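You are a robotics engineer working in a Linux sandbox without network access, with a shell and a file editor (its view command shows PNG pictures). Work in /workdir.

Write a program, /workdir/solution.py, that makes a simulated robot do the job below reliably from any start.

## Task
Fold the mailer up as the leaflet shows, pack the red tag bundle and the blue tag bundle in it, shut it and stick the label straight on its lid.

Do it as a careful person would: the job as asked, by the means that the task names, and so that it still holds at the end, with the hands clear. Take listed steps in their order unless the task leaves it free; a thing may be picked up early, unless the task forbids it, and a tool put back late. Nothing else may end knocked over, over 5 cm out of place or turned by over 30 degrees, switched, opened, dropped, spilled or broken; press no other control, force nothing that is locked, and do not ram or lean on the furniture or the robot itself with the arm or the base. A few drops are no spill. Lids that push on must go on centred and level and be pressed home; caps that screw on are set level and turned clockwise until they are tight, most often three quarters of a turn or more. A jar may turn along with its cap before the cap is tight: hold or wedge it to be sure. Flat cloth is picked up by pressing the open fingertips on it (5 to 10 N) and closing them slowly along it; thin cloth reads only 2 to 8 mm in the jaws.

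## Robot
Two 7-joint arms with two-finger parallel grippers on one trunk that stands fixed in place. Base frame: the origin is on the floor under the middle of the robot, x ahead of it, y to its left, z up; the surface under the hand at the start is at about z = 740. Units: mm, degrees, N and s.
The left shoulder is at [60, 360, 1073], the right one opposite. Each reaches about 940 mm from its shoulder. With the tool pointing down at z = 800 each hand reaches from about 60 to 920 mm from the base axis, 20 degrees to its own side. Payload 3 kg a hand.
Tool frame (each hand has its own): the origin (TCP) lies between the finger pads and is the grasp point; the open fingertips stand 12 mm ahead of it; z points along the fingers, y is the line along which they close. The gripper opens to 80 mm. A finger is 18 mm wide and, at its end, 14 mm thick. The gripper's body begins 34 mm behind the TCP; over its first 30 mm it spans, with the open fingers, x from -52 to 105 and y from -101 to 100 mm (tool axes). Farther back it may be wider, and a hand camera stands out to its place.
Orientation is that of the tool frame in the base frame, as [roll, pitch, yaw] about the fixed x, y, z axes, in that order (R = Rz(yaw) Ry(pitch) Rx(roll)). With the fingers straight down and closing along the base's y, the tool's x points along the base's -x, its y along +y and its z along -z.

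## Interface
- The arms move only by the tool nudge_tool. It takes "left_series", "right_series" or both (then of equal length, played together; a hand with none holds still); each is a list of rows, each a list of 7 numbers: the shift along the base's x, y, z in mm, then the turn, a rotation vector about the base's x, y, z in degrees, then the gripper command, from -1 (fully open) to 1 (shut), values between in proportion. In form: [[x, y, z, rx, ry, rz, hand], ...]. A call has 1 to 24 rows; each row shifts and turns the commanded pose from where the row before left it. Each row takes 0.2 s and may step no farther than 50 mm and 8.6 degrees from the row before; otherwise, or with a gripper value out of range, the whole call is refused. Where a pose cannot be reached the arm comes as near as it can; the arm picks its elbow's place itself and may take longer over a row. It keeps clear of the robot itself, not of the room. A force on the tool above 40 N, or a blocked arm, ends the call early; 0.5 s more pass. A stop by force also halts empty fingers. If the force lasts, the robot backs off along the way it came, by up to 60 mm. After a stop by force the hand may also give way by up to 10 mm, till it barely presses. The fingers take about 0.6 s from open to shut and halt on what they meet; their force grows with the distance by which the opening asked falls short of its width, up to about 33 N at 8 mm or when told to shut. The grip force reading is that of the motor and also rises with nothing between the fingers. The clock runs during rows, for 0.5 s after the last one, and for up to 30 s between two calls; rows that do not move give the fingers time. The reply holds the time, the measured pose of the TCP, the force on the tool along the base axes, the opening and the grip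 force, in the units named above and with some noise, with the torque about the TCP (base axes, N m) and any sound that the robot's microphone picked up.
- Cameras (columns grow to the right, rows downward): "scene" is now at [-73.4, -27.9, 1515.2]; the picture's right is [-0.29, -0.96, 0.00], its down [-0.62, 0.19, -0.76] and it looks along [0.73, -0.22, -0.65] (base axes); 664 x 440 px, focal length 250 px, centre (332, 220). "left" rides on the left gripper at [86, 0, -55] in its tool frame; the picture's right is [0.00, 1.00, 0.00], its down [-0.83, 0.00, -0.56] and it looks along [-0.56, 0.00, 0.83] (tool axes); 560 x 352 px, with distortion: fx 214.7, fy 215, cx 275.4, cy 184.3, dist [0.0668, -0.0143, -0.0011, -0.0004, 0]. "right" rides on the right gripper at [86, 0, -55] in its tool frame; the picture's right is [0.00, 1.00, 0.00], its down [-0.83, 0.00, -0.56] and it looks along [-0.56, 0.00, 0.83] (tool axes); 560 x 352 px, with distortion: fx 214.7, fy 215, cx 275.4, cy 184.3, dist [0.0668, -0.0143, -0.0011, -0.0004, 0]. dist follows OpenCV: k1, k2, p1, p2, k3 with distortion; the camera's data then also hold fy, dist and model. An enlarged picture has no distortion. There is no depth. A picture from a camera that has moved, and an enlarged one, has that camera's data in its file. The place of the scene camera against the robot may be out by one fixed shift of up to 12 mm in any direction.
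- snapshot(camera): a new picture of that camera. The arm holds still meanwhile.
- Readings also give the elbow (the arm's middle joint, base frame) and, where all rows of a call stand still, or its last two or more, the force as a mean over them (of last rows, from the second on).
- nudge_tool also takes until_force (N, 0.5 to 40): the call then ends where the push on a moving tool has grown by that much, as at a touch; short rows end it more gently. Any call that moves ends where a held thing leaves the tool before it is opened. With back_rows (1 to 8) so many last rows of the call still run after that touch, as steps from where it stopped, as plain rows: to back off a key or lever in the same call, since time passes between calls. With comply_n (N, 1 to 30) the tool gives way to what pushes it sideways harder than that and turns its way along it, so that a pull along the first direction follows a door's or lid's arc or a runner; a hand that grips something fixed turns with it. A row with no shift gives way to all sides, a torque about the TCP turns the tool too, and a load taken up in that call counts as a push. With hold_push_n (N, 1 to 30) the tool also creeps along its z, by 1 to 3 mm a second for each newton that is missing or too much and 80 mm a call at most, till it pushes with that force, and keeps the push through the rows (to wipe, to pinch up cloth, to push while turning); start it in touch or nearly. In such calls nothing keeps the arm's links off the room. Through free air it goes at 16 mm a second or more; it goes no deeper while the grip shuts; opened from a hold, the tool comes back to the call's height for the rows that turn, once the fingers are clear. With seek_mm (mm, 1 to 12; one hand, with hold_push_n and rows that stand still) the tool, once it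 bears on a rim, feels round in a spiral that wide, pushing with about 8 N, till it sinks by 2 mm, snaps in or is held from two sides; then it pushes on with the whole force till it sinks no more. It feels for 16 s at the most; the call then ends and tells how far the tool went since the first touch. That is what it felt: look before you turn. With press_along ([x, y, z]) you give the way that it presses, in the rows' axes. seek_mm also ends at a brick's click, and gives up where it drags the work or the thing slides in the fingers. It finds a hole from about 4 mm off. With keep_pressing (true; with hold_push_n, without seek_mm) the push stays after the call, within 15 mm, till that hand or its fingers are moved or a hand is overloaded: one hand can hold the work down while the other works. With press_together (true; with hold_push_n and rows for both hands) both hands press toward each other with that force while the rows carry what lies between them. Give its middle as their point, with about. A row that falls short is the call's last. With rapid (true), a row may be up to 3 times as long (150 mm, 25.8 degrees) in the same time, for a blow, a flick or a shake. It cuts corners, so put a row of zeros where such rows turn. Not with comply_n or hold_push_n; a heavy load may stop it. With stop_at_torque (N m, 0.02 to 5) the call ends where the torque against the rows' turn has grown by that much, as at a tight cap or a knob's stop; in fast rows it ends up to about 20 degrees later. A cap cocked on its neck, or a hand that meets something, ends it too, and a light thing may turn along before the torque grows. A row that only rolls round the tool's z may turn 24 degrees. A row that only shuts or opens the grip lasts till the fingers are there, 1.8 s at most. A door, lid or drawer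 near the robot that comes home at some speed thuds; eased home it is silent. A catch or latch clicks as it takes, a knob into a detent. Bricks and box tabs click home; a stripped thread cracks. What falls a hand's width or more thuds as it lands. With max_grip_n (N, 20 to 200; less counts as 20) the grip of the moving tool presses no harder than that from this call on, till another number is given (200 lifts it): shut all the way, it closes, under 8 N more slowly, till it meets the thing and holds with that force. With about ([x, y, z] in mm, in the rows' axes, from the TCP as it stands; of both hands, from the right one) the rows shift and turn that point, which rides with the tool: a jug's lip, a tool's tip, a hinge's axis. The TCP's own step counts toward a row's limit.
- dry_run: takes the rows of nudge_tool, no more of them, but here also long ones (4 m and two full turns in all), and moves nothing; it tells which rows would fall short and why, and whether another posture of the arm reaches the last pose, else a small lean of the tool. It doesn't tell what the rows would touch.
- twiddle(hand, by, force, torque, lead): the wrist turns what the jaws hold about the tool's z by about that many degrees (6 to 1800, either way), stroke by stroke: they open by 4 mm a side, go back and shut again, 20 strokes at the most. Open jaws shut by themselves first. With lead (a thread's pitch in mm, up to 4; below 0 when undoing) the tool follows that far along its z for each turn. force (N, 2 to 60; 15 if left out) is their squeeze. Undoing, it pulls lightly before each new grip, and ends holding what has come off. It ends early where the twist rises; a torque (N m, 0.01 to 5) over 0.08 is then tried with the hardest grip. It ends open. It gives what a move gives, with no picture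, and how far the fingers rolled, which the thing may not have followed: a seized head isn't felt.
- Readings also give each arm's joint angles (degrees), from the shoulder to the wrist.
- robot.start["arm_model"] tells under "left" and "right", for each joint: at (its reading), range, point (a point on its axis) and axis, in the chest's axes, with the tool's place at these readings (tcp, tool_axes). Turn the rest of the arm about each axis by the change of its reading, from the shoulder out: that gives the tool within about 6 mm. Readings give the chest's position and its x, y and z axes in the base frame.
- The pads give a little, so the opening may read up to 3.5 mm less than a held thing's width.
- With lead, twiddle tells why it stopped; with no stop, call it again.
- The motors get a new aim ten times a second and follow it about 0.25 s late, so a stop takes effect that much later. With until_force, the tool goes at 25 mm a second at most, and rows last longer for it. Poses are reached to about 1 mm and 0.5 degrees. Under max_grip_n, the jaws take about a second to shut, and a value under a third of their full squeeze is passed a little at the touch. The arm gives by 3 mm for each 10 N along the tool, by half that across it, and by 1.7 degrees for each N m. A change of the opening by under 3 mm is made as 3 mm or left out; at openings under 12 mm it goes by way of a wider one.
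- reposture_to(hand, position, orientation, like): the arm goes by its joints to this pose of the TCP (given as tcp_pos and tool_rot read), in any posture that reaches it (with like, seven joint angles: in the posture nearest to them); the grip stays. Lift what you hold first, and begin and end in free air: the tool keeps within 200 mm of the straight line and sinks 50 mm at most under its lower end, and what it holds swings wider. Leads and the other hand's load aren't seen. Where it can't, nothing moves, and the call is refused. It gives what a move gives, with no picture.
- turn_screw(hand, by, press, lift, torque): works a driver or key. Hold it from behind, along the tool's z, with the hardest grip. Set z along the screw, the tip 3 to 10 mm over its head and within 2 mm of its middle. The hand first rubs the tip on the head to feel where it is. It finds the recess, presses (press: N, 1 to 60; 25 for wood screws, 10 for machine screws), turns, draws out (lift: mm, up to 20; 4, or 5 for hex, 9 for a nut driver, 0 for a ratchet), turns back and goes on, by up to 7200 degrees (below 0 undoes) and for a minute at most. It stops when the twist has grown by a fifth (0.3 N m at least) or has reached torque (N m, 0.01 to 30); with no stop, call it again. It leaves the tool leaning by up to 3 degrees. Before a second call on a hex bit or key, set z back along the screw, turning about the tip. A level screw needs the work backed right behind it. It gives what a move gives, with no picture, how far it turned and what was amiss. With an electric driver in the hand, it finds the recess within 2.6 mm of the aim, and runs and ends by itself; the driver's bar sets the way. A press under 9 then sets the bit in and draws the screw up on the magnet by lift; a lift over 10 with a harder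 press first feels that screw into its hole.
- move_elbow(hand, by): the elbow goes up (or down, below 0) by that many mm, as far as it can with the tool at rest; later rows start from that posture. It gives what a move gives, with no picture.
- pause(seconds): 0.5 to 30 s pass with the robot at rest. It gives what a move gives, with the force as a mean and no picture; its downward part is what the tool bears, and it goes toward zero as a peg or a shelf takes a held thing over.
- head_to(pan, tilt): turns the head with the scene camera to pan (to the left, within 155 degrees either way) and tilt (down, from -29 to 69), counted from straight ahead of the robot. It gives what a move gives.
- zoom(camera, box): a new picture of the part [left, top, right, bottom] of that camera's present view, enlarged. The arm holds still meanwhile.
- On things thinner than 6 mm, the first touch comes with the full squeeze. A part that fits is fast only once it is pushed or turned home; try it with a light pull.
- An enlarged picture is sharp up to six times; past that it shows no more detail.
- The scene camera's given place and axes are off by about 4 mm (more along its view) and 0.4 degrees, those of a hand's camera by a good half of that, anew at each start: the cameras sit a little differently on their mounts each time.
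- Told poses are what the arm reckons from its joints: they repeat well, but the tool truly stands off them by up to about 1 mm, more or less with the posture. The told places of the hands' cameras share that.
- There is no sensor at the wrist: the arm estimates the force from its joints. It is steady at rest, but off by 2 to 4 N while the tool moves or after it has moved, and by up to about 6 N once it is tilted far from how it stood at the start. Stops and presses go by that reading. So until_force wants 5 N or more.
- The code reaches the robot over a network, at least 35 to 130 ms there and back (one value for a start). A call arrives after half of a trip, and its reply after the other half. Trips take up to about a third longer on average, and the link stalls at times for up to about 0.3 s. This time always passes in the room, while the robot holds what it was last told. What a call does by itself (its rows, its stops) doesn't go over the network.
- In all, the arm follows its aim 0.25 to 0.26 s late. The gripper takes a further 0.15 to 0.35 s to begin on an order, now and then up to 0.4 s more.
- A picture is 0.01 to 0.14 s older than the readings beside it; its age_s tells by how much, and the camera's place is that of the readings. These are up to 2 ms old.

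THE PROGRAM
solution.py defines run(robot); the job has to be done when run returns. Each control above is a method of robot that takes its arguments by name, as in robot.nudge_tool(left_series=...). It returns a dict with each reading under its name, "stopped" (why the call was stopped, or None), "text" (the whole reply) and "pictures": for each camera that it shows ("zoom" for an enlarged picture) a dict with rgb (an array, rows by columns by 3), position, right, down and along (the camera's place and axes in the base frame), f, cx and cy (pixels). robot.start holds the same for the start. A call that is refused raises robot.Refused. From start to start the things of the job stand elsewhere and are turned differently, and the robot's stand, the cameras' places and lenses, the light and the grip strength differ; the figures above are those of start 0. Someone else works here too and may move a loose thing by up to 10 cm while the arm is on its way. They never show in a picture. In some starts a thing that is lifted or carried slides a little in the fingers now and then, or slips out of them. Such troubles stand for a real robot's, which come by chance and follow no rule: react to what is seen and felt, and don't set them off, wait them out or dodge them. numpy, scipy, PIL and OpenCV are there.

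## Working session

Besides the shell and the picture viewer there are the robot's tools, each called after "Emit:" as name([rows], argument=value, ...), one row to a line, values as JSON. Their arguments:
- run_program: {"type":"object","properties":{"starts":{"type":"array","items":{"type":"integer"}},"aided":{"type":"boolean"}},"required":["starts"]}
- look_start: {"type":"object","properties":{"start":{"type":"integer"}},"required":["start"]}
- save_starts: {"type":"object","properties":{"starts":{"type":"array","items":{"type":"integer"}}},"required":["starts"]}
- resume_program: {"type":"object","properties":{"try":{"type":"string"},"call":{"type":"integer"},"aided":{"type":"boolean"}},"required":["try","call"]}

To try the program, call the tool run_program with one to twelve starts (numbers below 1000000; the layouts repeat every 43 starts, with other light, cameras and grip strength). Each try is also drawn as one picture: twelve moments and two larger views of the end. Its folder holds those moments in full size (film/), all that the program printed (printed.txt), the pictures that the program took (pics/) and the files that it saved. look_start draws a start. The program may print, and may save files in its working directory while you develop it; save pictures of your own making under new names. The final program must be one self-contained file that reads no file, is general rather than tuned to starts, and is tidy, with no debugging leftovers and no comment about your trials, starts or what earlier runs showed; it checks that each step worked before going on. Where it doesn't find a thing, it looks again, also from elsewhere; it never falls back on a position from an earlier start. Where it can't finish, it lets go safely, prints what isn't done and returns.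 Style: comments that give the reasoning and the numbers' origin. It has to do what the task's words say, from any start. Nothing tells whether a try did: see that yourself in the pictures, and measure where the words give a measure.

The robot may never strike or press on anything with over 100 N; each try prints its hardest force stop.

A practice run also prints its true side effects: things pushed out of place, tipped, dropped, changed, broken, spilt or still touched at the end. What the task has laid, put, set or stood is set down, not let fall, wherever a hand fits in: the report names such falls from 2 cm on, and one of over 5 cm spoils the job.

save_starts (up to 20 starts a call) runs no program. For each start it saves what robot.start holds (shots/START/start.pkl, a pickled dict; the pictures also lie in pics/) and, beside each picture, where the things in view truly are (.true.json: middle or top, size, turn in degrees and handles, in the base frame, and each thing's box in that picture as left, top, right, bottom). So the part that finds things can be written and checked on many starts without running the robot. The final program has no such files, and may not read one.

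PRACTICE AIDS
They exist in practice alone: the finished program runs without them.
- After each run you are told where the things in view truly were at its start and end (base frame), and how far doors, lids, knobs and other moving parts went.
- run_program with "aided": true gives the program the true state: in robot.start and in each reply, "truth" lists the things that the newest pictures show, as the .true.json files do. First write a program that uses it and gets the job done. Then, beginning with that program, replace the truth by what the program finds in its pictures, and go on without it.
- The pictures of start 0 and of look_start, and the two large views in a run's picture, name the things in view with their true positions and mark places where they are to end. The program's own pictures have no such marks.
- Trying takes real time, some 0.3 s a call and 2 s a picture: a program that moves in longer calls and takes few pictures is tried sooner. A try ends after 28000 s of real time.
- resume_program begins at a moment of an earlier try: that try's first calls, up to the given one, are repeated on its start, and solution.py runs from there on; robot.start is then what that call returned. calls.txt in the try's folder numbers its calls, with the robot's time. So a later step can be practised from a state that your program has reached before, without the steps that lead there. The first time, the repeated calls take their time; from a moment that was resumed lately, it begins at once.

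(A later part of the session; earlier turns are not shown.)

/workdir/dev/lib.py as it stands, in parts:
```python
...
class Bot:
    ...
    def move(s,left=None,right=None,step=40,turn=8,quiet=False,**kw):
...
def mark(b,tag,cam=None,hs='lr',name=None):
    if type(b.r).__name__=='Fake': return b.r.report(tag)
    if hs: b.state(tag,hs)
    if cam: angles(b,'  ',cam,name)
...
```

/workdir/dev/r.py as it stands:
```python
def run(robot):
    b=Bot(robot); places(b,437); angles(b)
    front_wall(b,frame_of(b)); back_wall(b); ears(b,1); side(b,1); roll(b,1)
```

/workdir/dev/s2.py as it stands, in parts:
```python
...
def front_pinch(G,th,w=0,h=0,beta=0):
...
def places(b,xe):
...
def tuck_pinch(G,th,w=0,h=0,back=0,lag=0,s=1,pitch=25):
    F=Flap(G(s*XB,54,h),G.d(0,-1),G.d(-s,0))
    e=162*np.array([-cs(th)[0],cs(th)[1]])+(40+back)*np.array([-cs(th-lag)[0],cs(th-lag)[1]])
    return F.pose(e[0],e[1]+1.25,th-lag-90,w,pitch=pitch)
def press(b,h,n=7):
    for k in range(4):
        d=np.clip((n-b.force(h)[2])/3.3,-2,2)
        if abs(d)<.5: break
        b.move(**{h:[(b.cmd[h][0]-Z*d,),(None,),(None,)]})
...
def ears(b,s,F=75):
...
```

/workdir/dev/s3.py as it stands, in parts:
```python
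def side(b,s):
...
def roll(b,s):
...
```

```bash
cd /workdir; cat dev/s2.py; cat dev/s3.py; cat dev/r.py; cat dev/mk.sh
```

```text
XA=50; XB=-45; WALL=84
def front_pinch(G,th,w=0,h=0,beta=0):
    return Flap(G(XA,54-108*cs(beta)[0],h+108*cs(beta)[1]),G.d(0,1),G.d(1,0)).arc(46 if beta>10 else 47,th,th-90,w)
def places(b,xe):
    b.xe=xe; b.H=Fr([490+(xe-285)*.35,0],-22); b.W=Fr([590,50],-72)
def front_wall(b,M):
    b.M=M; F=Flap(M(XA,54,0),M.d(0,1),M.d(1,0)); L=165; w=46; rho=-27; K=58
    hold=lambda z,y=88:(M(-48,y,z),tool(M,(0,-1),(0,1),35),80)
    hook=lambda th,out=0:F.arc(L+out,th,rho,w,-w/2,TIP-15)
    posture(b,'left',hold(200,140),[-22,56,50,105,-25,72,30]); posture(b,'right',up(hook(-1,out=25),170),[15,40,40,133,-105,40,52]); mark(b,'above',hs='')
    b.move(right=[hook(-1,out=25)]*2,left=[hold(26)]*2); b.sync()
    b.move(right=[hook(-1)]*2,left=[hold(13)]*2,step=6); mark(b,'held')
    b.move(right=[hook(t) for t in lin(-1,K,3)]); mark(b,'kink','right')
    pin=lambda beta,w=0:front_pinch(M,90+rho,w,beta=beta)
    b.move(right=[pin(K-2,20),pin(K-2),pin(K-2),pin(K-2)]); mark(b,'pinch','right'); wait(b,3)
    b.move(right=[pin(t) for t in lin(K-2,30,5)])
    b.move(left=[hold(40,98),hold(200,140),(HOME['left'][0],)]); mark(b,'let go',hs='')
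    G=Fr([max(M.c[0],b.xe+110),M.c[1]],M.yaw); b.M=G
    b.move(right=[front_pinch(G,70,beta=30)]+[front_pinch(G,70,beta=t) for t in lin(30,3,5)]+[front_pinch(G,70,beta=t) for t in lin(3,0,.75)],step=15); mark(b,'down','right','r')
    b.move(right=[front_pinch(G,t) for t in lin(70,126,5)]); mark(b,'126','right','r'); wait(b,4)
    b.move(right=[front_pinch(G,t) for t in lin(126,80,6)]); mark(b,'80','right','r')
    b.M=H=b.H; b.move(right=[front_pinch(Fr(G.c+(H.c-G.c)*t,G.yaw+(H.yaw-G.yaw)*t),80,h=1) for t in lin(0,1,.08)],step=20); mark(b,'turned','right','r')
def tuck_pinch(G,th,w=0,h=0,back=0,lag=0,s=1,pitch=25):
    F=Flap(G(s*XB,54,h),G.d(0,-1),G.d(-s,0))
    e=162*np.array([-cs(th)[0],cs(th)[1]])+(40+back)*np.array([-cs(th-lag)[0],cs(th-lag)[1]])
    return F.pose(e[0],e[1]+1.25,th-lag-90,w,pitch=pitch)
def press(b,h,n=7):
    for k in range(4):
        d=np.clip((n-b.force(h)[2])/3.3,-2,2)
        if abs(d)<.5: break
        b.move(**{h:[(b.cmd[h][0]-Z*d,),(None,),(None,)]})
def back_wall(b,t0=24):
    b.M=G=b.H; W=b.W
    posture(b,'left',up(tuck_pinch(G,t0,80,back=60,lag=-15),120),[10,40,0,110,60,90,-60]); mark(b,'ready','left',name='c0')
    b.move(left=[tuck_pinch(G,t0,80,back=60,lag=-10),tuck_pinch(G,t0,80,lag=-10)]); b.move(left=[tuck_pinch(G,t0,0,lag=-10)]*4); mark(b,'pinch')
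    if b.last['left_gripper_width']<2: raise Abort
    b.move(left=[tuck_pinch(G,t,h=-1,lag=np.interp(t,[t0,36],[-10,0])) for t in lin(t0,55,4)]); mark(b,'55','left')
    way=[(Fr(G.c+(W.c-G.c)*t*t,G.yaw+(W.yaw-G.yaw)*t),55+35*t) for t in lin(0,1,.07)]; b.M=W
    b.move(left=[tuck_pinch(F,t) for F,t in way],right=[front_pinch(F,80,h=1) for F,t in way],step=20); mark(b,'carried','right')
    up_=lambda t:front_pinch(W,np.interp(t,[0,30],[80,58]),beta=t)
    b.move(right=[up_(t) for t in lin(0,52,4)],left=[tuck_pinch(W,88,h=-.5)]); mark(b,'over','right'); wait(b,4)
    b.move(right=[up_(t) for t in [*lin(52,3,5),*lin(3,0,.75)]],left=[tuck_pinch(W,WALL)]); mark(b,'back','right')
    press(b,'left'); mark(b,'pressed')
    p,R,_=front_pinch(W,75)
    b.move(right=[(p,R,0)]+[(p,R,40)]*3+[(p-R[:,2]*70,)]); mark(b,'free','right')
def ear(G,s,back,wall,th,r,h,w,e=0,t=0,yaw=None,pitch=0,cam=1):
    "the tool point (e along the closing line toward the ear's outer side, t toward the tip) lies r from the hinge and h up it"
    k=1 if back else -1
    v=G.d(0,k*cs(wall)[0],cs(wall)[1]); n=G.d(0,-k*cs(wall)[1],cs(wall)[0]); x=G.d(s,0)
    along=lambda a:x*cs(a)[0]+n*cs(a)[1]
    yaw=th if yaw is None else yaw
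    R=frame(-v*cs(pitch)[0]-along(yaw)*cs(pitch)[1],cam*along(yaw))
    c=G(85*s,54*k,1.25)+v*h+along(th)*r
    return c-along(yaw-90)*e-R[:,2]*t,R,w
def ears(b,s,F=75):
    W=b.M=b.W; h='right' if s>0 else 'left'; go=lambda l,**k:b.move(**{h:l},**k)
    def push(th):
        f=lambda a,v:np.interp(th,a,v); w=f([90,138],[80,32])
        return ear(W,s,True,WALL-1,th,f([0,90,140],[34,34,42]),f([0,90,140],[26,28,30]),w,e=w/2-f([90,140],[1.25,10]),t=8,yaw=np.clip(th,0,90),pitch=f([0,45,90],[33,30,24]))
    p,R,w=push(-18); out=(p+W.d(60*s,0,45),R,w)
    posture(b,h,up(out,120),[10,45,20,110,-30,70,-40]); go([out,push(-18)]); b.sync([h]); mark(b,'behind',h)
    go([push(t) for t in lin(-18,138,6)]); mark(b,'back ear',h); wait(b,4)
    go([push(t) for t in lin(138,70,10)]+[(push(70)[0]+W.d(10*s,-30,90),)]); mark(b,'out',h,h[0])
    pin=lambda th,w=0,hh=38:ear(W,s,False,F+3,th,35,hh,w,cam=-1)
    go([pin(0,60,120),pin(0,60)]); go([pin(0)]*4); mark(b,'pinch',h,h[0])
    go([pin(t) for t in lin(0,138,7)]); mark(b,'front ear',h); wait(b,4)
    go([pin(t) for t in lin(138,82,7)]+[pin(82,30)]*3+[pin(82,30,110)]); mark(b,'ears',h)
def side(b,s):
    W=b.M=b.W; h,o=('right','left')[::s]; go=lambda l,**k:b.move(**{h:l},**k); hold=lambda l,**k:b.move(**{o:l},**k)
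    F=Flap(W(88.3*s,0,0),W.d(-s,0),W.d(0,-1))
    hook=lambda u,z,w=60:F.pose(u,z,-35,w,-w/2,TIP-13)
    posture(b,h,up(hook(-150,21),170),[5,40,10,110,-10,50,-10]); mark(b,'over',hs='')
    b.move(**{h:[hook(-150,21)],o:[tuck_pinch(W,WALL,h=42,s=s)]}); mark(b,'lifted',h)
    go([hook(-122,21),hook(-120,34)],step=6); mark(b,'hooked',h,h[0])
    hold([tuck_pinch(W,WALL,h=1,s=s)],step=8); press(b,o); mark(b,'lowered',h)
    def lift(t):
        w=np.interp(t,[25,50],[60,24]); return F.arc(120,t,-35,w,-w/2,TIP-13,pitch=np.interp(t,[30,70],[0,10]))
    go([lift(t) for t in lin(18,82,4)]); mark(b,'raised',h); wait(b,3)
    go([lift(t) for t in lin(82,42,8)]); p,R,_=lift(38); go([(p,R,50),(p-R[:,2]*30,),]); mark(b,'sprung',h,h[0])
def roll(b,s):
    W=b.M=b.W; h,o=('right','left')[::s]; go=lambda l,**k:b.move(**{h:l},**k); w=50
    F=Flap(W(88.3*s,-8,0),W.d(-s,0),W.d(0,-1)); back=w/2+14
    def push(t,out=0):
        return F.pose(-104*cs(t)[0]-1.25*cs(t)[1]-np.interp(t,[35,75],[14,0])-out,1.25+104*cs(t)[1],-30,w,back,TIP,pitch=8)
    def over(a):
        d=np.interp(a,[0,90],[47,58]); return F.pose(d*cs(a)[1]-1.25*cs(a)[0],58.25+d*cs(a)[0]+1.25*cs(a)[1],np.interp(a,[0,80],[-30,0]),w,back,TIP,pitch=np.interp(a,[40,90],[8,4]))
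    go([up(push(38,35),70),push(38,35)]); b.sync([h]); mark(b,'behind',h,h[0])
    go([push(t) for t in lin(34,90,5)]); mark(b,'upright',h,name='r0')
    go([over(a) for a in lin(0,45,7)]); mark(b,'45',h,name='r1')
    go([over(a) for a in lin(45,90,7)]); mark(b,'90',h,name='r2')
    dn=lambda z,w=w,x=-5:F.pose(x,z,0,w,-w/2,TIP,pitch=4)
    go([dn(42),dn(42,w,-3),dn(24,w,-3)],step=4); mark(b,'down',h,name='r3')
    for v in(40,30,20,12): go([dn(24,v,-2)]*2)
    mark(b,'near',h,name='r4'); go([dn(24,0,4)]*4); mark(b,'shut',h,name='r5')
    go([dn(24,30,-10)]*3+[dn(110,30,-10)]); mark(b,'off',h,name='r6')
def run(robot):
    b=Bot(robot); places(b,437); angles(b)
    front_wall(b,frame_of(b)); back_wall(b); ears(b,1); side(b,1); roll(b,1)
#!/bin/bash
cd /workdir; cat "$@" > solution.py; python3 -m py_compile solution.py
```

```bash
cd /workdir; cat dev/fake.py; cat dev/sim.py; cat dev/card.py; cat dev/mont.py; cat dev/util.py
```

```text
"""Kinematic stand-in for the robot and clearance models, for offline design."""
import sys; sys.path.insert(0,'/workdir/dev')
from util import start
import numpy as np, math
from scipy.spatial.transform import Rotation as Rot
exec(open('/workdir/dev/kin.py').read())
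ST=start(9); ARM={h:Arm(ST['arm_model'][h]) for h in('left','right')}
def spheres(h,q,w):
    p,R,P,A=ARM[h].fk(q); x,y,z=R.T; out=[]
    def seg(a,b,r,name):
        n=max(2,int(np.linalg.norm(b-a)/22)+1)
        out.extend((*(a+(b-a)*t),r,name) for t in np.linspace(0,1,n))
    seg(P[1]-[0,0,333],P[1],75,0); seg(P[1],P[2],68,1); seg(P[3]-A[3]*55,P[3]+A[3]*55,60,2); seg(P[4]-A[4]*384*np.sign(A[4]@(P[4]-P[3])),P[4],62,3)
    seg(P[4]-A[5]*50,P[4]+A[5]*50,52,4); seg(p-z*245,p-z*135,52,5)
    seg(p-z*68-y*72,p-z*68+y*72,38,6); seg(p-z*66-x*25,p-z*66+x*88,27,7)
    for s in(1,-1): seg(p+z*3+s*y*(w/2+7),p-z*30+s*y*(w/2+12),11,8)
    return np.array(out)
PART='base upper elbow fore wrist flange hand cam finger'.split()
def gap(ql,wl,qr,wr):
    a,b=spheres('left',ql,wl),spheres('right',qr,wr)
    d=np.linalg.norm(a[:,None,:3]-b[None,:,:3],axis=2)-a[:,3,None]-b[None,:,3]; i,j=np.unravel_index(d.argmin(),d.shape)
    return d.min(),PART[int(a[i,4])]+'/'+PART[int(b[j,4])]
def margin(h,q):
    lim=ARM[h].lim; m=np.minimum(q-lim[:,0],lim[:,1]-q); m=np.r_[m,abs(q[5])+5]; return m.min(),m.argmin()+1
class Refused(Exception): pass
class Fake:
    Refused=Refused
    def __init__(s,q=None):
        s.q={h:np.array(q[h] if q else ST[h+'_joint angles'],float) for h in ARM}; s.w={h:80. for h in ARM}; s.reset()
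        s.start=dict(s.reply(),arm_model=ST['arm_model'],pictures={})
    def reset(s): s.log=dict(gap=(999,''),left=(999,0),right=(999,0),err=0,low=999,wall=999)
    def watch(s):
        L=s.log; L['gap']=min(L['gap'],gap(s.q['left'],s.w['left'],s.q['right'],s.w['right']))
        for h in ARM:
            L[h]=min(L[h],margin(h,s.q[h])); c=spheres(h,s.q[h],s.w[h]); L['wall']=min(L['wall'],(c[:,1]-c[:,3]).min()+570); c=c[(c[:,4]>0)&(c[:,4]<6)]; L['low']=min(L['low'],(c[:,2]-c[:,3]).min()-740)
    def report(s,tag):
        L=s.log; print('%-10s gap %4.0f %-13s L %3.0f@%d R %3.0f@%d low %3.0f wall %3.0f e%.0f'%(tag,*L['gap'],*L['left'],*L['right'],L['low'],L['wall'],L['err']),*[str(s.q[h].round().astype(int).tolist()).replace(' ','') for h in ARM]); s.reset()
    def reply(s):
        r=dict(stopped=None,text='time_s',truth=[])
        for h in ARM:
            p,R,P,_=ARM[h].fk(s.q[h]); r.update({h+'_tcp_pos':p,h+'_tool_rot':Rot.from_matrix(R).as_euler('xyz',degrees=True),h+'_wrist_force':np.zeros(3),h+'_torque':np.zeros(3),h+'_gripper_width':max(s.w[h],2.8),h+'_gripper_force':0,h+'_joint angles':s.q[h].copy(),h+'_elbow':P[3]})
        return r
    def nudge_tool(s,left_series=None,right_series=None,**kw):
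        rows={h:v for h,v in(('left',left_series),('right',right_series)) if v}; cur={h:ARM[h].fk(s.q[h])[:2] for h in rows}
        for k in range(len(next(iter(rows.values())))):
            for h,v in rows.items():
                r=np.array(v[k]); cur[h]=(cur[h][0]+r[:3],Rot.from_rotvec(np.radians(r[3:6])).as_matrix()@cur[h][1]); s.w[h]=40*(1-r[6])
                if abs(r[:6]).max()>0: s.q[h],e=ARM[h].ik(s.q[h],*cur[h]); s.log['err']=max(s.log['err'],e)
            s.watch()
        return s.reply()
    def reposture_to(s,hand,position,orientation,like=None):
        q0=s.q[hand]; like=np.array(like if like is not None else q0,float)
        q,e=ARM[hand].ik(like,np.array(position),Rot.from_euler('xyz',orientation,degrees=True).as_matrix(),pull=like,n=150); s.log['err']=max(s.log['err'],e)
        for t in np.linspace(0,1,8): s.q[hand]=q0+(q-q0)*t; s.watch()
        return s.reply()
    def pause(s,**k): return s.reply()
    def head_to(s,**k): return s.reply()
import sys
for f in('lib','fake','card','s2','s3'):
    try: exec(open(f'/workdir/dev/{f}.py').read())
    except FileNotFoundError: pass
for xe in map(int,sys.argv[1].split(',')):
    print('== xe',xe); b=Bot(Fake()); b.move(left=(np.array([500,330,900]),hand(90,90,15)),right=(np.array([500,-130,900]),hand(270,270,15))); b.r.reset()
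    places(b,xe); M=Fr([min(xe-35,380)+111,94],-90); exec(sys.argv[2])
"""Card model (mailer axes, table at z=0) and its clearance from a hand."""
def RT(axis,p,deg):
    T=np.eye(4); T[:3,:3]=rot(axis,deg); T[:3,3]=np.array(p)-T[:3,:3]@np.array(p,float); return T
def rect(x0,x1,y0,y1): return [(x0,y0),(x1,y0),(x1,y1),(x0,y1)]
EAR=[(85,57.5),(131.5,57.5),(135.5,61),(135.5,94),(111,108),(85,109.5)]
WING=[(77,114),(88,116),(100,125),(110,138),(125.5,158),(125.5,192),(78,209)]
_c={}
def fill(poly,step=3):
    k=tuple(map(tuple,poly))
    if k not in _c:
        P=np.array(poly,np.float32); lo,hi=P.min(0),P.max(0)
        g=[(x,y) for x in np.arange(lo[0],hi[0],step) for y in np.arange(lo[1],hi[1],step) if cv2.pointPolygonTest(P,(float(x),float(y)),False)>0]
        for a,b in zip(P,np.roll(P,1,0)): g+=[tuple(a+(b-a)*t) for t in np.linspace(0,1,int(np.linalg.norm(b-a)/1.5)+2)]
        _c[k]=np.c_[g,np.full(len(g),1.25),np.ones(len(g))]
    return _c[k]
def card(T0=np.eye(4),**a):
    g=lambda k:a.get(k,0); h=1.25; out={}
    def add(n,poly,T): out[n]=(fill(poly)@T.T)[:,:3]
    add('base',rect(-88,88,-54,54),T0)
    F=T0@RT(-X,(0,-54,h),g('F')); B=T0@RT(X,(0,54,h),g('B')); L=B@RT(X,(0,111,h),g('L')); K=L@RT(X,(0,215.6,h),g('T'))
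    add('F',rect(-85,85,-111,-54),F); add('B',rect(-85,85,54,111),B); add('L',rect(-77.5,77.5,111,215.6),L)
    add('T',[(-72.5,215.6),(72.5,215.6),(72.5,252),(58,267),(-58,267),(-72.5,252)],K)
    for s,n in((1,'r'),(-1,'l')):
        m=lambda P,sy=1:[(s*x,sy*y) for x,y in P]; H=lambda x,k:RT(-s*Y,(s*x,0,h),g(k+n))
        add('fe'+n,m(EAR,-1),F@H(85,'fe')); add('be'+n,m(EAR),B@H(85,'be')); add('w'+n,m(WING),L@H(77,'w'))
        O=T0@H(88.3,'o'); P=O@H(145.3,'t'); I=P@H(152,'i')
        add('o'+n,m(rect(88.3,145.3,-55.7,55.7)),O); add('t'+n,m(rect(145.3,152,-52,52)),P); add('i'+n,m(rect(152,209,-52,52)),I)
    return out
def boxd(Q,lo,hi):
    d=np.maximum(np.array(lo)-Q,Q-np.array(hi)); return np.linalg.norm(np.maximum(d,0),axis=1)+np.minimum(d.max(1),0)
BOX=dict(body=((-31,-102,-110),(31,102,-34)),box=((-52,-25,-88),(-30,25,-45)),cam=((31,-18,-85),(110,18,-50)),wrist=((-50,-50,-260),(50,50,-110)))
def clear(pose,C,M=None,lim=8):
    "the parts of the hand within lim of a panel or of the table"
    p,R,w=pose[:3]
    if M is not None: p,R=M.inv(p),M.R.T@R
    out=[]
    for n,P in C.items():
        Q=(P-p)@R
        for k,(lo,hi) in BOX.items(): out.append((boxd(Q,lo,hi).min()-1.25,k+'/'+n))
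        for s in(1,-1):
            U=Q.copy(); U[:,1]=s*U[:,1]-w/2; th=14+12*(12.4-np.clip(U[:,2],-34,12.4))/46.4
            d=np.c_[abs(U[:,0])-9,np.maximum(-U[:,1],U[:,1]-th),np.maximum(U[:,2]-12.4,-34-U[:,2])]
            out.append(((np.linalg.norm(np.maximum(d,0),axis=1)+np.minimum(d.max(1),0)).min()-1.25,'f%+d/'%s+n))
    for k,(lo,hi) in dict(BOX,f=((-9,-w/2-14,-34),(9,w/2+14,12.4))).items():
        out.append((p[2]+np.minimum(R[2]*lo,R[2]*hi).sum(),k+'/table'))
    return ' '.join('%s=%.0f'%(n,d) for d,n in sorted(out) if d<lim)
import sys,glob,os
from PIL import Image,ImageDraw
# mont.py run cols scale names...
run=sorted(glob.glob(f'/workdir/runs/{sys.argv[1]}*'))[-1]; cols=int(sys.argv[2]); sc=float(sys.argv[3])
names=sys.argv[4:]
fs=[]
for n in names: fs+=sorted(glob.glob(f'{run}/p_{n}.png'))
ims=[Image.open(f) for f in fs]
w=int(max(i.width for i in ims)*sc); h=int(max(i.height for i in ims)*sc)
W=Image.new('RGB',(w*cols,h*((len(ims)+cols-1)//cols)))
for k,(i,f) in enumerate(zip(ims,fs)):
    i=i.resize((int(i.width*sc),int(i.height*sc)),Image.LANCZOS); ImageDraw.Draw(i).text((4,2),os.path.basename(f)[2:-4],fill=(255,255,0)); W.paste(i,(w*(k%cols),h*(k//cols)))
W.save('/workdir/t.png')
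import json,pickle,numpy as np,cv2
from PIL import Image
def truth(s):
    T={}
    for c in ['scene','right','left']:
        d=json.load(open(f'/workdir/shots/{s}/pics/000_{c}.true.json'))
        for k,v in d.items():
            if isinstance(v,list):
                for x in v: T[x['name']]=x
    return T
def start(s): return pickle.load(open(f'/workdir/shots/{s}/start.pkl','rb'))
def loadpic(path):
    d=json.load(open(path.replace('.png','.json')))
    for k in('position','right','down','along','dist'):
        if k in d: d[k]=np.array(d[k],float)
    d['rgb']=np.array(Image.open(path).convert('RGB')); return d
def project(p,X):
    d=np.asarray(X,float)-p['position']
    z=d@p['along']; zz=np.where(z>1,z,np.nan); x=d@p['right']/zz; y=d@p['down']/zz
    if p.get('dist') is not None:
        k1,k2,p1,p2,k3=p['dist']; r2=x*x+y*y; r2=np.where(r2<3.2,r2,np.nan); g=1+k1*r2+k2*r2*r2+k3*r2**3
        x,y=x*g+2*p1*x*y+p2*(r2+2*x*x),y*g+p1*(r2+2*y*y)+2*p2*x*y
    return np.stack([p['cx']+p['f']*x,p['cy']+p.get('fy',p['f'])*y],-1)
def plane(p,o,u,v,w,h):
    J,I=np.meshgrid(np.arange(w),np.arange(h))
    X=np.array(o,float)+J[...,None]*np.array(u,float)+I[...,None]*np.array(v,float)
    uv=np.nan_to_num(project(p,X),nan=-10).astype(np.float32)
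    return cv2.remap(p['rgb'],uv[...,0],uv[...,1],cv2.INTER_LINEAR)
```

```bash
cd /workdir; dev/mk.sh dev/lib.py dev/s2.py dev/s3.py dev/r.py; ls runs | tail -8; ls start0/pics
```

```text
054_start9
055_start9
056_start9
057_start9
058_start9
059_start9
060_start9
061_start9
000_left.json
000_left.png
000_right.json
000_right.png
000_scene.json
000_scene.png
```

Emit:
resume_program(try="056_start9", call=20, aided=true)

```text
start 9: the program ran to its end; ended at 156 s after 53 calls; force stops 1, the hardest at 46 N; side effects: order box right front ear is still touched; order box flap is still touched; picture: runs/062_start9/film.png
truly, at the start (base frame, mm): mailer middle [561.0, -145.0, 741.0], turned -88.0 degrees; red tag bundle middle [630.0, 182.0, 748.0], turned -117.0 degrees; mailer inside top [565.0, -145.0, 743.0], turned -88.0 degrees; blue tag bundle middle [755.0, 134.0, 748.0], turned -159.0 degrees; label middle [728.0, -439.0, 815.0], turned -119.0 degrees; mailer right back ear middle [646.0, -251.0, 741.0], turned to 0.0 degrees (shut 90.0, open 0.0); mailer right wall top middle [566.0, -294.0, 741.0], turned to 0.0 degrees (shut 90.0, open 0.0); mailer right inner wall middle [567.0, -326.0, 741.0], turned to 0.0 degrees (shut 90.0, open 0.0); mailer right outer wall middle [565.0, -262.0, 741.0], turned to -0.0 degrees (shut 90.0, open 0.0); mailer right lid wing middle [728.0, -238.0, 741.0], turned to 0.0 degrees (shut 90.0, open 0.0); mailer right front ear middle [483.0, -257.0, 741.0], turned to -0.0 degrees (shut 90.0, open 0.0); mailer back wall middle [644.0, -143.0, 741.0], turned to -0.0 degrees (shut 90.0, open 0.0); label feeder middle [764.0, -458.0, 777.0], turned -119.0 degrees; mailer lid middle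 [724.0, -140.0, 741.0], turned to -0.0 degrees (shut 90.0, open 0.0); mailer left inner wall middle [555.0, 35.0, 741.0], turned to 0.0 degrees (shut 90.0, open 0.0); mailer front wall middle [479.0, -148.0, 741.0], turned to 0.0 degrees (shut 90.0, open 0.0)
truly, at the end (base frame, mm): mailer middle [587.0, 65.0, 761.0], turned -55.0 degrees; red tag bundle middle [491.0, 378.0, 748.0], turned 90.0 degrees; mailer inside top [591.0, 67.0, 762.0], turned -55.0 degrees; blue tag bundle middle [490.0, 488.0, 748.0], turned 90.0 degrees; mailer right front ear middle [602.0, -61.0, 777.0], turned to -3.0 degrees (shut 90.0, open 0.0); mailer tuck flap middle [672.0, 96.0, 939.0], turned to 1.0 degrees (shut 90.0, open 0.0); mailer right outer wall middle [654.0, -30.0, 747.0], turned to 3.4 degrees (shut 90.0, open 0.0); mailer right wall top middle [672.0, -56.0, 745.0], turned to 2.1 degrees (shut 90.0, open 0.0); mailer lid middle [656.0, 97.0, 864.0], turned to 1.5 degrees (shut 90.0, open 0.0); mailer left lid wing middle [600.0, 176.0, 877.0], turned to 0.1 degrees (shut 90.0, open 0.0); mailer right inner wall middle [691.0, -81.0, 745.0], turned to 1.7 degrees (shut 90.0, open 0.0); mailer right back ear middle [670.0, 11.0, 777.0], turned to 80.3 degrees (shut 90.0, open 0.0); mailer front wall middle [541.0, 28.0, 792.0], turned to 74.1 degrees (shut 90.0, open 0.0); mailer right lid wing middle [712.0, 18.0, 852.0], turned to 0.0 degrees (shut 90.0, open 0.0); mailer back wall middle [638.0, 97.0, 785.0], turned to 82.5 degrees (shut 90.0, open 0.0); mailer left back ear middle [575.0, 185.0, 798.0], turned to -0.1 degrees (shut 90.0, open 0.0)
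truly, parts that move: mailer right back ear turns from 90 (shut) to 0 (open) degrees: 0 at the start, 0 to 139.9 on the way, 80.3 at the end; mailer right wall top turns from 90 (shut) to 0 (open) degrees: 0 at the start, 0 to 2.1 on the way, 2.1 at the end; mailer right inner wall turns from 90 (shut) to 0 (open) degrees: 0 at the start, 0 to 1.7 on the way, 1.7 at the end; mailer right outer wall turns from 90 (shut) to 0 (open) degrees: -0 at the start, -0 to 3.4 on the way, 3.4 at the end; mailer right lid wing turns from 90 (shut) to 0 (open) degrees: 0 at the start, 0 to 0 on the way, 0 at the end; mailer right front ear turns from 90 (shut) to 0 (open) degrees: -0 at the start, -3.5 to -0 on the way, -3 at the end; mailer back wall turns from 90 (shut) to 0 (open) degrees: -0 at the start, -0 to 126.3 on the way, 82.5 at the end; mailer lid turns from 90 (shut) to 0 (open) degrees: -0 at the start, -0.2 to 8.3 on the way, 1.5 at the end
548,92,742 y-90 t1
126 r 49.4,-26.3,39.3 e-0.6,0.1,0.0 F-0.2,-0.8,3.0 w2.8 g40
   BW=24 FW=126 @547,92,742 y-90 t0
80 r 49.2,-61.9,47.6 e-0.8,0.3,0.1 F-0.4,0.3,1.0 w2.8 g40
   BW=24 FW=80 @547,92,742 y-90 t0
turned r 50.6,-60.6,48.7 e0.6,1.6,0.2 F0.6,1.5,1.7 w2.8 g40
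   BW=23 FW=79 @546,1,742 y-22 t1
ready l -45.4,280.2,250.6 e0.0,0.0,0.0 F-0.1,3.0,0.9 w79.6 g0 | r 50.5,-60.8,48.7 e0.5,1.3,0.2 F1.2,0.6,1.0 w2.8 g40
   BW=23 FW=79 @546,1,742 y-22 t1
pinch l -44.6,234.2,88.9 e0.4,-1.0,-0.6 F0.1,1.4,-0.1 w2.8 g40 | r 50.1,-61.6,48.6 e0.1,0.6,0.1 F0.7,1.8,1.2 w2.8 g40
55 l -45.0,170.4,165.1 e0.0,0.5,-0.6 F0.0,3.9,0.8 w2.8 g40 | r 50.4,-62.1,48.1 e0.4,0.0,-0.4 F1.2,-1.0,1.6 w2.8 g40
   BW=50 FW=81 L=6.1 TF=-1.6 @545,-1,743 y-22 t1
carried l -44.7,53.6,202.8 e0.3,-0.4,-0.5 F-3.4,2.2,1.1 w2.8 g40 | r 50.7,-61.6,48.1 e0.7,0.6,-0.4 F2.4,-1.8,0.2 w2.8 g40
   BW=84 FW=82 L=8.3 TF=-2.6 @590,48,743 y-72 t1
over l -44.4,61.0,202.6 e0.6,-0.0,-0.0 F0.3,1.9,2.4 w2.8 g40 | r 49.5,-36.8,124.6 e-0.5,0.1,-0.8 F-0.7,-1.3,-0.9 w2.9 g40
   BW=126 FW=25 L=5.9 TF=-8.9 @620,59,794 y-71 t34
back l -44.4,74.6,201.0 e0.6,-0.5,-1.1 F0.5,1.2,-0.6 w2.8 g40 | r 49.6,-60.8,48.3 e-0.4,1.3,0.8 F1.0,1.1,3.5 w2.8 g40
   BW=72 FW=90 L=1.3 @590,49,752 y-72 t10
pressed l -44.1,74.8,194.0 e0.9,-0.3,-0.7 F-0.0,2.2,1.7 w2.8 g40 | r 49.5,-61.0,48.1 e-0.5,1.2,0.6 F1.3,1.1,3.4 w2.8 g40
free l -44.2,75.2,193.6 e0.8,0.1,-1.1 F0.0,0.4,-1.0 w2.8 g40 | r 49.5,-83.2,113.8 e-0.5,1.1,-0.5 F1.1,0.4,-1.1 w39.8 g0
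   BW=76 FW=59 L=1.2 @590,49,748 y-72 t7
behind l -44.5,75.0,194.0 e0.5,-0.1,-0.7 F-1.4,-0.2,-0.2 w2.8 g40 | r 122.2,30.2,36.1 e0.0,0.0,0.0 F1.1,1.3,0.6 w79.8 g0
   BW=76 FW=59 L=1.2 @589,49,749 y-72 t7
back ear l -44.8,75.1,194.0 e0.2,-0.0,-0.7 F-2.2,1.1,1.1 w2.8 g40 | r 47.4,27.3,42.2 e-0.2,-0.4,0.2 F1.5,0.9,0.3 w31.8 g0
   BW=76 FW=58 L=3.1 RBE=140 ROW=1.3 @588,55,749 y-72 t6
out r 71.8,-19.9,131.2 e0.3,0.1,-0.4 F2.0,1.1,0.0 w79.8 g0
   BW=76 FW=58 L=2.0 RBE=80 ROW=1.2 @587,54,749 y-72 t6
pinch r 120.3,-61.0,40.3 e0.3,0.9,1.9 F2.5,1.0,3.8 w2.9 g40
   BW=79 FW=81 L=0.9 RBE=80 RFE=-3.5 ROW=3.1 @591,56,748 y-71 t5
   ! ['stopped in row 13 (right hand): the force on the tool passed its limit at 46 N (the readings are from after the stop); the commanded pose is now the measured one']
ABORT l -59.8,79.7,198.9 e0.0,0.0,0.0 F-4.8,-0.2,0.4 w6.7 g40 | r 119.4,-22.9,47.4 e0.0,0.0,0.0 F3.3,1.2,0.7 w25.7 g40
 l q[38, 21, -22, 115, 46, 43, -82] el[225, 269, 1340] r q[32, 35, -3, 119, 4, 15, 33] el[275, -233, 1283]
```

View /workdir/runs/062_start9/film.png

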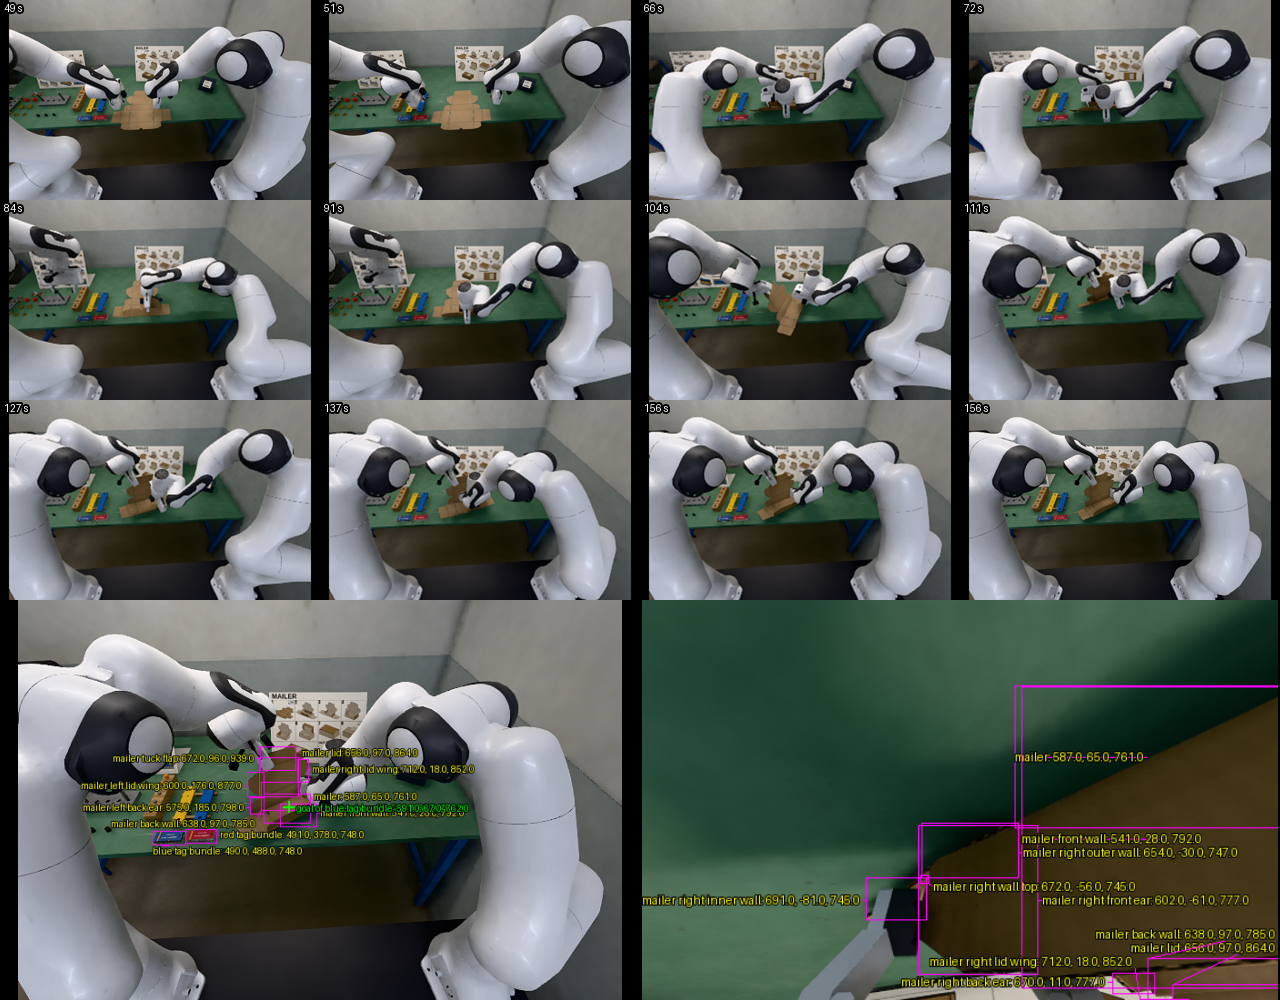

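```bash
cd /workdir; cat runs/062_start9/calls.txt | cut -c1-160 | tail -56; ls runs/062_start9 runs/062_start9/pics runs/062_start9/film
```

```text
18 47.7 s nudge_tool
19 49.0 s nudge_tool
20 50.4 s nudge_tool
21 50.5 s snapshot
22 54.1 s reposture_to
23 57.4 s reposture_to
24 59.2 s nudge_tool
25 61.0 s nudge_tool
26 65.7 s nudge_tool
27 65.8 s snapshot
28 67.8 s nudge_tool
29 68.0 s snapshot
30 71.6 s pause
31 73.4 s nudge_tool
32 77.3 s nudge_tool
33 80.7 s nudge_tool
34 80.9 s snapshot
35 83.9 s nudge_tool
36 84.0 s snapshot
37 88.7 s pause
38 91.0 s nudge_tool
39 91.2 s snapshot
40 94.4 s nudge_tool
41 94.5 s snapshot
42 97.2 s reposture_to
43 97.3 s snapshot
44 99.3 s nudge_tool
45 101.5 s nudge_tool
46 103.8 s nudge_tool
47 103.9 s snapshot
48 107.5 s nudge_tool
49 107.7 s snapshot
50 110.9 s nudge_tool
51 111.1 s snapshot
52 115.7 s pause
53 119.2 s nudge_tool
54 119.3 s snapshot
55 120.6 s nudge_tool
56 121.9 s nudge_tool
57 123.1 s nudge_tool
58 124.4 s nudge_tool
59 126.6 s nudge_tool
60 126.8 s snapshot
61 128.9 s reposture_to
62 130.8 s nudge_tool
63 130.9 s snapshot
64 137.3 s nudge_tool
65 138.3 s nudge_tool
66 138.5 s snapshot
67 143.1 s pause
68 146.3 s nudge_tool
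69 146.5 s snapshot
70 150.5 s nudge_tool
71 152.6 s nudge_tool
72 152.7 s snapshot
73 155.9 s nudge_tool
runs/062_start9:
calls.txt
film
film.png
p_c0.pkl
p_c0.png
pics
printed.txt
solution.py

runs/062_start9/film:
00_49s.png
01_51s.png
02_66s.png
03_72s.png
04_84s.png
05_91s.png
06_104s.png
07_111s.png
08_127s.png
09_137s.png
10_156s.png
11_156s.png

runs/062_start9/pics:
030_scene.json
030_scene.png
038_right.json
038_right.png
040_right.json
040_right.png
047_right.json
047_right.png
050_right.json
050_right.png
054_right.json
054_right.png
056_right.json
056_right.png
059_left.json
059_left.png
064_left.json
064_left.png
066_right.json
066_right.png
069_right.json
069_right.png
073_right.json
073_right.png
080_right.json
080_right.png
083_right.json
083_right.png
087_right.json
087_right.png
091_right.json
091_right.png
094_right.json
094_right.png
```

```bash
cd /workdir; python3 - <<'E'
s=open('dev/s2.py').read()
a=s.index("    up_=lambda t:front_pinch(W,np"); z=s.index("    p,R,_=front_pinch(W,75)")
s=s[:a]+"""def free(b):
    W=b.M=b.W
    b.move(left=[tuck_pinch(W,WALL,h=-1)]); mark(b,'back','right')
"""+s[z:]
open('dev/s2.py','w').write(s)
s=open('dev/s3.py').read()
s=s.replace("hold([tuck_pinch(W,WALL,h=1,s=s)],step=8); press(b,o);","hold([tuck_pinch(W,WALL,h=-1,s=s)],step=8);")
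open('dev/s3.py','w').write(s)
open('dev/r.py','w').write("""def run(robot):
    b=Bot(robot); places(b,437)
    free(b); ears(b,1); side(b,1); roll(b,1)
""")
E
dev/mk.sh dev/lib.py dev/s2.py dev/s3.py dev/r.py
```

```text
(no output)
```

Emit:
resume_program(try="062_start9", call=49, aided=true)

```text
start 9: the program ran to its end; ended at 183 s after 43 calls; force stops 1, the hardest at 44 N; side effects: order box flap is still touched; order box right inner is still touched; picture: runs/063_start9/film.png
truly, at the start (base frame, mm): mailer middle [561.0, -145.0, 741.0], turned -88.0 degrees; red tag bundle middle [630.0, 182.0, 748.0], turned -117.0 degrees; mailer inside top [565.0, -145.0, 743.0], turned -88.0 degrees; blue tag bundle middle [755.0, 134.0, 748.0], turned -159.0 degrees; label middle [728.0, -439.0, 815.0], turned -119.0 degrees; mailer right back ear middle [646.0, -251.0, 741.0], turned to 0.0 degrees (shut 90.0, open 0.0); mailer right wall top middle [566.0, -294.0, 741.0], turned to 0.0 degrees (shut 90.0, open 0.0); mailer right inner wall middle [567.0, -326.0, 741.0], turned to 0.0 degrees (shut 90.0, open 0.0); mailer right outer wall middle [565.0, -262.0, 741.0], turned to -0.0 degrees (shut 90.0, open 0.0); mailer right lid wing middle [728.0, -238.0, 741.0], turned to 0.0 degrees (shut 90.0, open 0.0); mailer right front ear middle [483.0, -257.0, 741.0], turned to -0.0 degrees (shut 90.0, open 0.0); mailer back wall middle [644.0, -143.0, 741.0], turned to -0.0 degrees (shut 90.0, open 0.0); label feeder middle [764.0, -458.0, 777.0], turned -119.0 degrees; mailer lid middle [724.0, -140.0, 741.0], turned to -0.0 degrees (shut 90.0, open 0.0); mailer left inner wall middle [555.0, 35.0, 741.0], turned to 0.0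 degrees (shut 90.0, open 0.0); mailer front wall middle [479.0, -148.0, 741.0], turned to 0.0 degrees (shut 90.0, open 0.0)
truly, at the end (base frame, mm): mailer middle [568.0, 48.0, 744.0], turned -73.0 degrees; red tag bundle middle [491.0, 378.0, 748.0], turned 90.0 degrees; mailer inside top [572.0, 49.0, 745.0], turned -73.0 degrees; blue tag bundle middle [490.0, 488.0, 748.0], turned 90.0 degrees; label middle [728.0, -439.0, 815.0], turned -119.0 degrees; mailer right wall top middle [591.0, -28.0, 801.0], turned to 50.3 degrees (shut 90.0, open 0.0); mailer right inner wall middle [583.0, -1.0, 791.0], turned to 58.5 degrees (shut 90.0, open 0.0); mailer right back ear middle [631.0, -12.0, 775.0], turned to 114.0 degrees (shut 90.0, open 0.0); mailer right outer wall middle [593.0, -34.0, 770.0], turned to 97.1 degrees (shut 90.0, open 0.0); mailer tuck flap middle [660.0, 73.0, 925.0], turned to 4.5 degrees (shut 90.0, open 0.0); mailer back wall middle [629.0, 66.0, 771.0], turned to 71.0 degrees (shut 90.0, open 0.0); mailer right lid wing middle [676.0, -23.0, 848.0], turned to 0.0 degrees (shut 90.0, open 0.0); mailer lid middle [647.0, 70.0, 849.0], turned to 7.6 degrees (shut 90.0, open 0.0); mailer left lid wing middle [618.0, 164.0, 852.0], turned to 0.1 degrees (shut 90.0, open 0.0); mailer right front ear middle [532.0, -77.0, 761.0], turned to -1.5 degrees (shut 90.0, open 0.0); mailer front wall middle [499.0, 26.0, 765.0], turned to 49.8 degrees (shut 90.0, open 0.0)
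truly, parts that move: mailer right back ear turns from 90 (shut) to 0 (open) degrees: 0 at the start, 0 to 146.7 on the way, 114 at the end; mailer right wall top turns from 90 (shut) to 0 (open) degrees: 0 at the start, 0 to 59.5 on the way, 50.3 at the end; mailer right inner wall turns from 90 (shut) to 0 (open) degrees: 0 at the start, 0 to 58.5 on the way, 58.5 at the end; mailer right outer wall turns from 90 (shut) to 0 (open) degrees: -0 at the start, -0 to 99.5 on the way, 97.1 at the end; mailer right lid wing turns from 90 (shut) to 0 (open) degrees: 0 at the start, 0 to 0 on the way, 0 at the end; mailer right front ear turns from 90 (shut) to 0 (open) degrees: -0 at the start, -2.1 to 0.1 on the way, -1.5 at the end; mailer back wall turns from 90 (shut) to 0 (open) degrees: -0 at the start, -0 to 87.4 on the way, 71 at the end; mailer lid turns from 90 (shut) to 0 (open) degrees: -0 at the start, -0.2 to 14 on the way, 7.6 at the end
g29
   BW=87 FW=32 L=8.3 RBE=85 RFE=-0.9 ROW=2.1 RWT=1.3 TF=-11 @612,66,745 y-73 t2
front ear l -44.7,76.6,203.5 e0.3,1.5,2.4 F-3.1,1.7,5.0 w2.8 g40 | r 59.2,-38.5,44.9 e0.2,0.5,1.6 F0.8,0.1,-0.8 w0.0 g29
   BW=87 FW=49 L=5.2 RBE=85 RFE=-1.5 ROW=1.2 RWT=1.3 TF=-7.8 @609,59,743 y-72 t1
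ears l -44.2,75.7,201.2 e0.8,0.5,0.1 F0.1,1.0,0.6 w2.8 g40 | r 89.6,-42.8,117.0 e-0.3,0.2,0.9 F3.0,-0.2,1.2 w30.0 g0
   BW=73 FW=50 L=5.0 RBE=85 RFE=-1.4 ROW=1.4 RWT=1.2 TF=5.3 @569,48,744 y-72 t2
lifted l -44.9,75.3,244.2 e0.1,0.2,0.1 F-1.7,-0.1,0.2 w2.8 g40 | r 213.7,0.6,37.5 e0.4,0.6,-0.2 F1.3,1.1,2.8 w60.0 g0
   BW=55 L=2.7 RBE=85 RFE=-1.4 ROW=1.5 RWT=1.2 TF=3.2 @580,53,765 y-73 t23
hooked r 183.8,0.0,50.9 e0.4,0.0,0.2 F1.7,1.3,2.4 w60.0 g0
   BW=55 L=2.7 RBE=85 RFE=-1.4 ROW=2.1 RWT=1.2 TF=3.1 @580,53,765 y-73 t23
lowered l -44.7,75.6,200.8 e0.3,0.5,-0.3 F0.2,0.3,2.8 w2.8 g40 | r 183.7,0.0,50.7 e0.3,0.0,-0.0 F2.0,1.2,1.3 w60.1 g0
   BW=75 L=5.5 RBE=85 RFE=-1.4 RIW=4.4 ROW=9.6 RWT=5.0 TF=3.0 @575,49,743 y-72 t1
raised l -44.7,75.4,201.2 e0.3,0.3,0.1 F-1.0,1.9,-0.5 w2.8 g40 | r 95.1,0.5,126.2 e0.3,0.5,-0.3 F3.0,2.6,2.0 w23.8 g0
   BW=75 FW=50 L=5.5 RBE=85 RFE=-1.5 RIW=7.5 ROW=77 RWT=11 TF=3.3 @573,50,744 y-73 t1
sprung r 183.5,-0.2,111.0 e0.7,0.8,-0.0 F1.5,2.6,1.2 w49.7 g0
   BW=74 L=5.4 RBE=85 RFE=-2.1 RIW=1.9 ROW=41 RWT=4.2 TF=3.9 @572,48,744 y-72 t1
behind r 259.5,-7.5,56.8 e0.0,0.0,0.0 F2.1,2.2,0.7 w49.7 g0
   BW=73 L=5.4 RBE=85 RFE=-2.1 RIW=1.9 ROW=41 RWT=4.2 TF=4.4 @571,48,744 y-72 t2
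upright l -44.7,75.4,201.4 e0.3,0.3,0.3 F-1.5,1.3,-1.5 w2.8 g40 | r 129.4,-7.8,96.7 e-0.1,0.2,0.2 F2.0,2.7,1.2 w49.7 g0
   BW=73 FW=50 L=5.4 RBE=88 RFE=-1.5 RIW=4.3 ROW=85 RWT=7.5 TF=4.5 @570,48,744 y-73 t2
45 l -44.8,75.4,201.4 e0.2,0.3,0.3 F-1.6,0.7,1.0 w2.8 g40 | r 93.5,-7.0,100.2 e0.6,1.0,0.7 F2.1,0.6,1.9 w49.6 g0
   BW=72 FW=50 L=6.0 RBE=119 RFE=-1.5 RIW=13 ROW=98 RWT=19 TF=4.5 @569,49,744 y-73 t2
90 l -44.9,75.5,200.8 e0.1,0.3,-0.3 F-1.4,1.8,-0.7 w2.8 g40 | r 70.4,-7.1,73.5 e1.1,0.9,1.6 F4.0,1.9,6.2 w49.4 g0
   BW=72 FW=50 L=6.6 RBE=126 RFE=-1.5 RIW=27 ROW=100 RWT=60 TF=4.8 @568,49,744 y-73 t2
   ! ['stopped in row 11 (right hand): the force on the tool passed its limit at 44 N (the readings are from after the stop); the commanded pose is now the measured one']
ABORT l -45.3,75.6,199.7 e0.0,0.0,0.0 F-1.8,0.5,-0.3 w2.8 g40 | r 62.7,-3.5,60.1 e0.0,0.0,0.0 F0.9,-1.1,3.3 w49.7 g0
 l q[36, 22, -19, 113, 46, 45, -85] el[230, 269, 1337] r q[25, 38, 8, 108, -8, 30, 19] el[292, -241, 1270]
```

```bash
cd /workdir; head -20 runs/063_start9/printed.txt; python3 dev/mont.py 063 2 1 r0 r1 r2
```

```text
back l -45.1,75.6,201.2 e-0.1,0.5,0.1 F-3.1,0.7,2.1 w2.8 g40 | r 49.4,-61.5,48.3 e-0.9,0.2,0.2 F2.9,-0.5,1.5 w2.8 g40
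   BW=79 FW=81 L=6.8 TF=-2.2 @590,48,742 y-72 t1
free l -44.2,75.4,201.2 e0.8,0.3,0.1 F-1.4,0.2,1.6 w2.8 g40 | r 49.8,-84.5,114.0 e-0.2,-0.2,-0.3 F0.0,-0.3,0.2 w39.8 g0
   BW=70 FW=72 L=6.7 TF=4.4 @571,41,745 y-72 t3
behind l -44.4,75.4,201.4 e0.6,0.3,0.3 F-0.3,-0.9,2.0 w2.8 g40 | r 122.3,29.5,36.4 e0.0,0.0,0.0 F1.4,1.1,2.2 w79.8 g0
   BW=69 FW=72 L=6.7 TF=5.1 @569,41,745 y-72 t3
back ear l -46.4,77.8,203.1 e-1.4,2.6,2.0 F-4.5,3.7,4.2 w2.8 g40 | r 48.8,26.4,43.1 e1.2,-1.2,1.1 F4.9,-5.0,-0.2 w32.3 g1
   BW=66 FW=72 L=14 RBE=146 ROW=2.5 RWT=1.2 TF=4.3 @566,56,748 y-72 t3
out r 71.2,-20.3,131.9 e-0.2,-0.3,0.3 F1.8,0.6,0.4 w80.0 g0
   BW=69 FW=72 L=8.9 RBE=85 ROW=2.4 RWT=1.2 TF=5.6 @564,51,746 y-72 t3
pinch r 120.5,-62.5,40.0 e0.5,-0.6,1.6 F2.6,-5.0,3.5 w0.0 g29
   BW=87 FW=32 L=8.3 RBE=85 RFE=-0.9 ROW=2.1 RWT=1.3 TF=-11 @612,66,745 y-73 t2
front ear l -44.7,76.6,203.5 e0.3,1.5,2.4 F-3.1,1.7,5.0 w2.8 g40 | r 59.2,-38.5,44.9 e0.2,0.5,1.6 F0.8,0.1,-0.8 w0.0 g29
   BW=87 FW=49 L=5.2 RBE=85 RFE=-1.5 ROW=1.2 RWT=1.3 TF=-7.8 @609,59,743 y-72 t1
ears l -44.2,75.7,201.2 e0.8,0.5,0.1 F0.1,1.0,0.6 w2.8 g40 | r 89.6,-42.8,117.0 e-0.3,0.2,0.9 F3.0,-0.2,1.2 w30.0 g0
   BW=73 FW=50 L=5.0 RBE=85 RFE=-1.4 ROW=1.4 RWT=1.2 TF=5.3 @569,48,744 y-72 t2
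lifted l -44.9,75.3,244.2 e0.1,0.2,0.1 F-1.7,-0.1,0.2 w2.8 g40 | r 213.7,0.6,37.5 e0.4,0.6,-0.2 F1.3,1.1,2.8 w60.0 g0
   BW=55 L=2.7 RBE=85 RFE=-1.4 ROW=1.5 RWT=1.2 TF=3.2 @580,53,765 y-73 t23
hooked r 183.8,0.0,50.9 e0.4,0.0,0.2 F1.7,1.3,2.4 w60.0 g0
   BW=55 L=2.7 RBE=85 RFE=-1.4 ROW=2.1 RWT=1.2 TF=3.1 @580,53,765 y-73 t23
```

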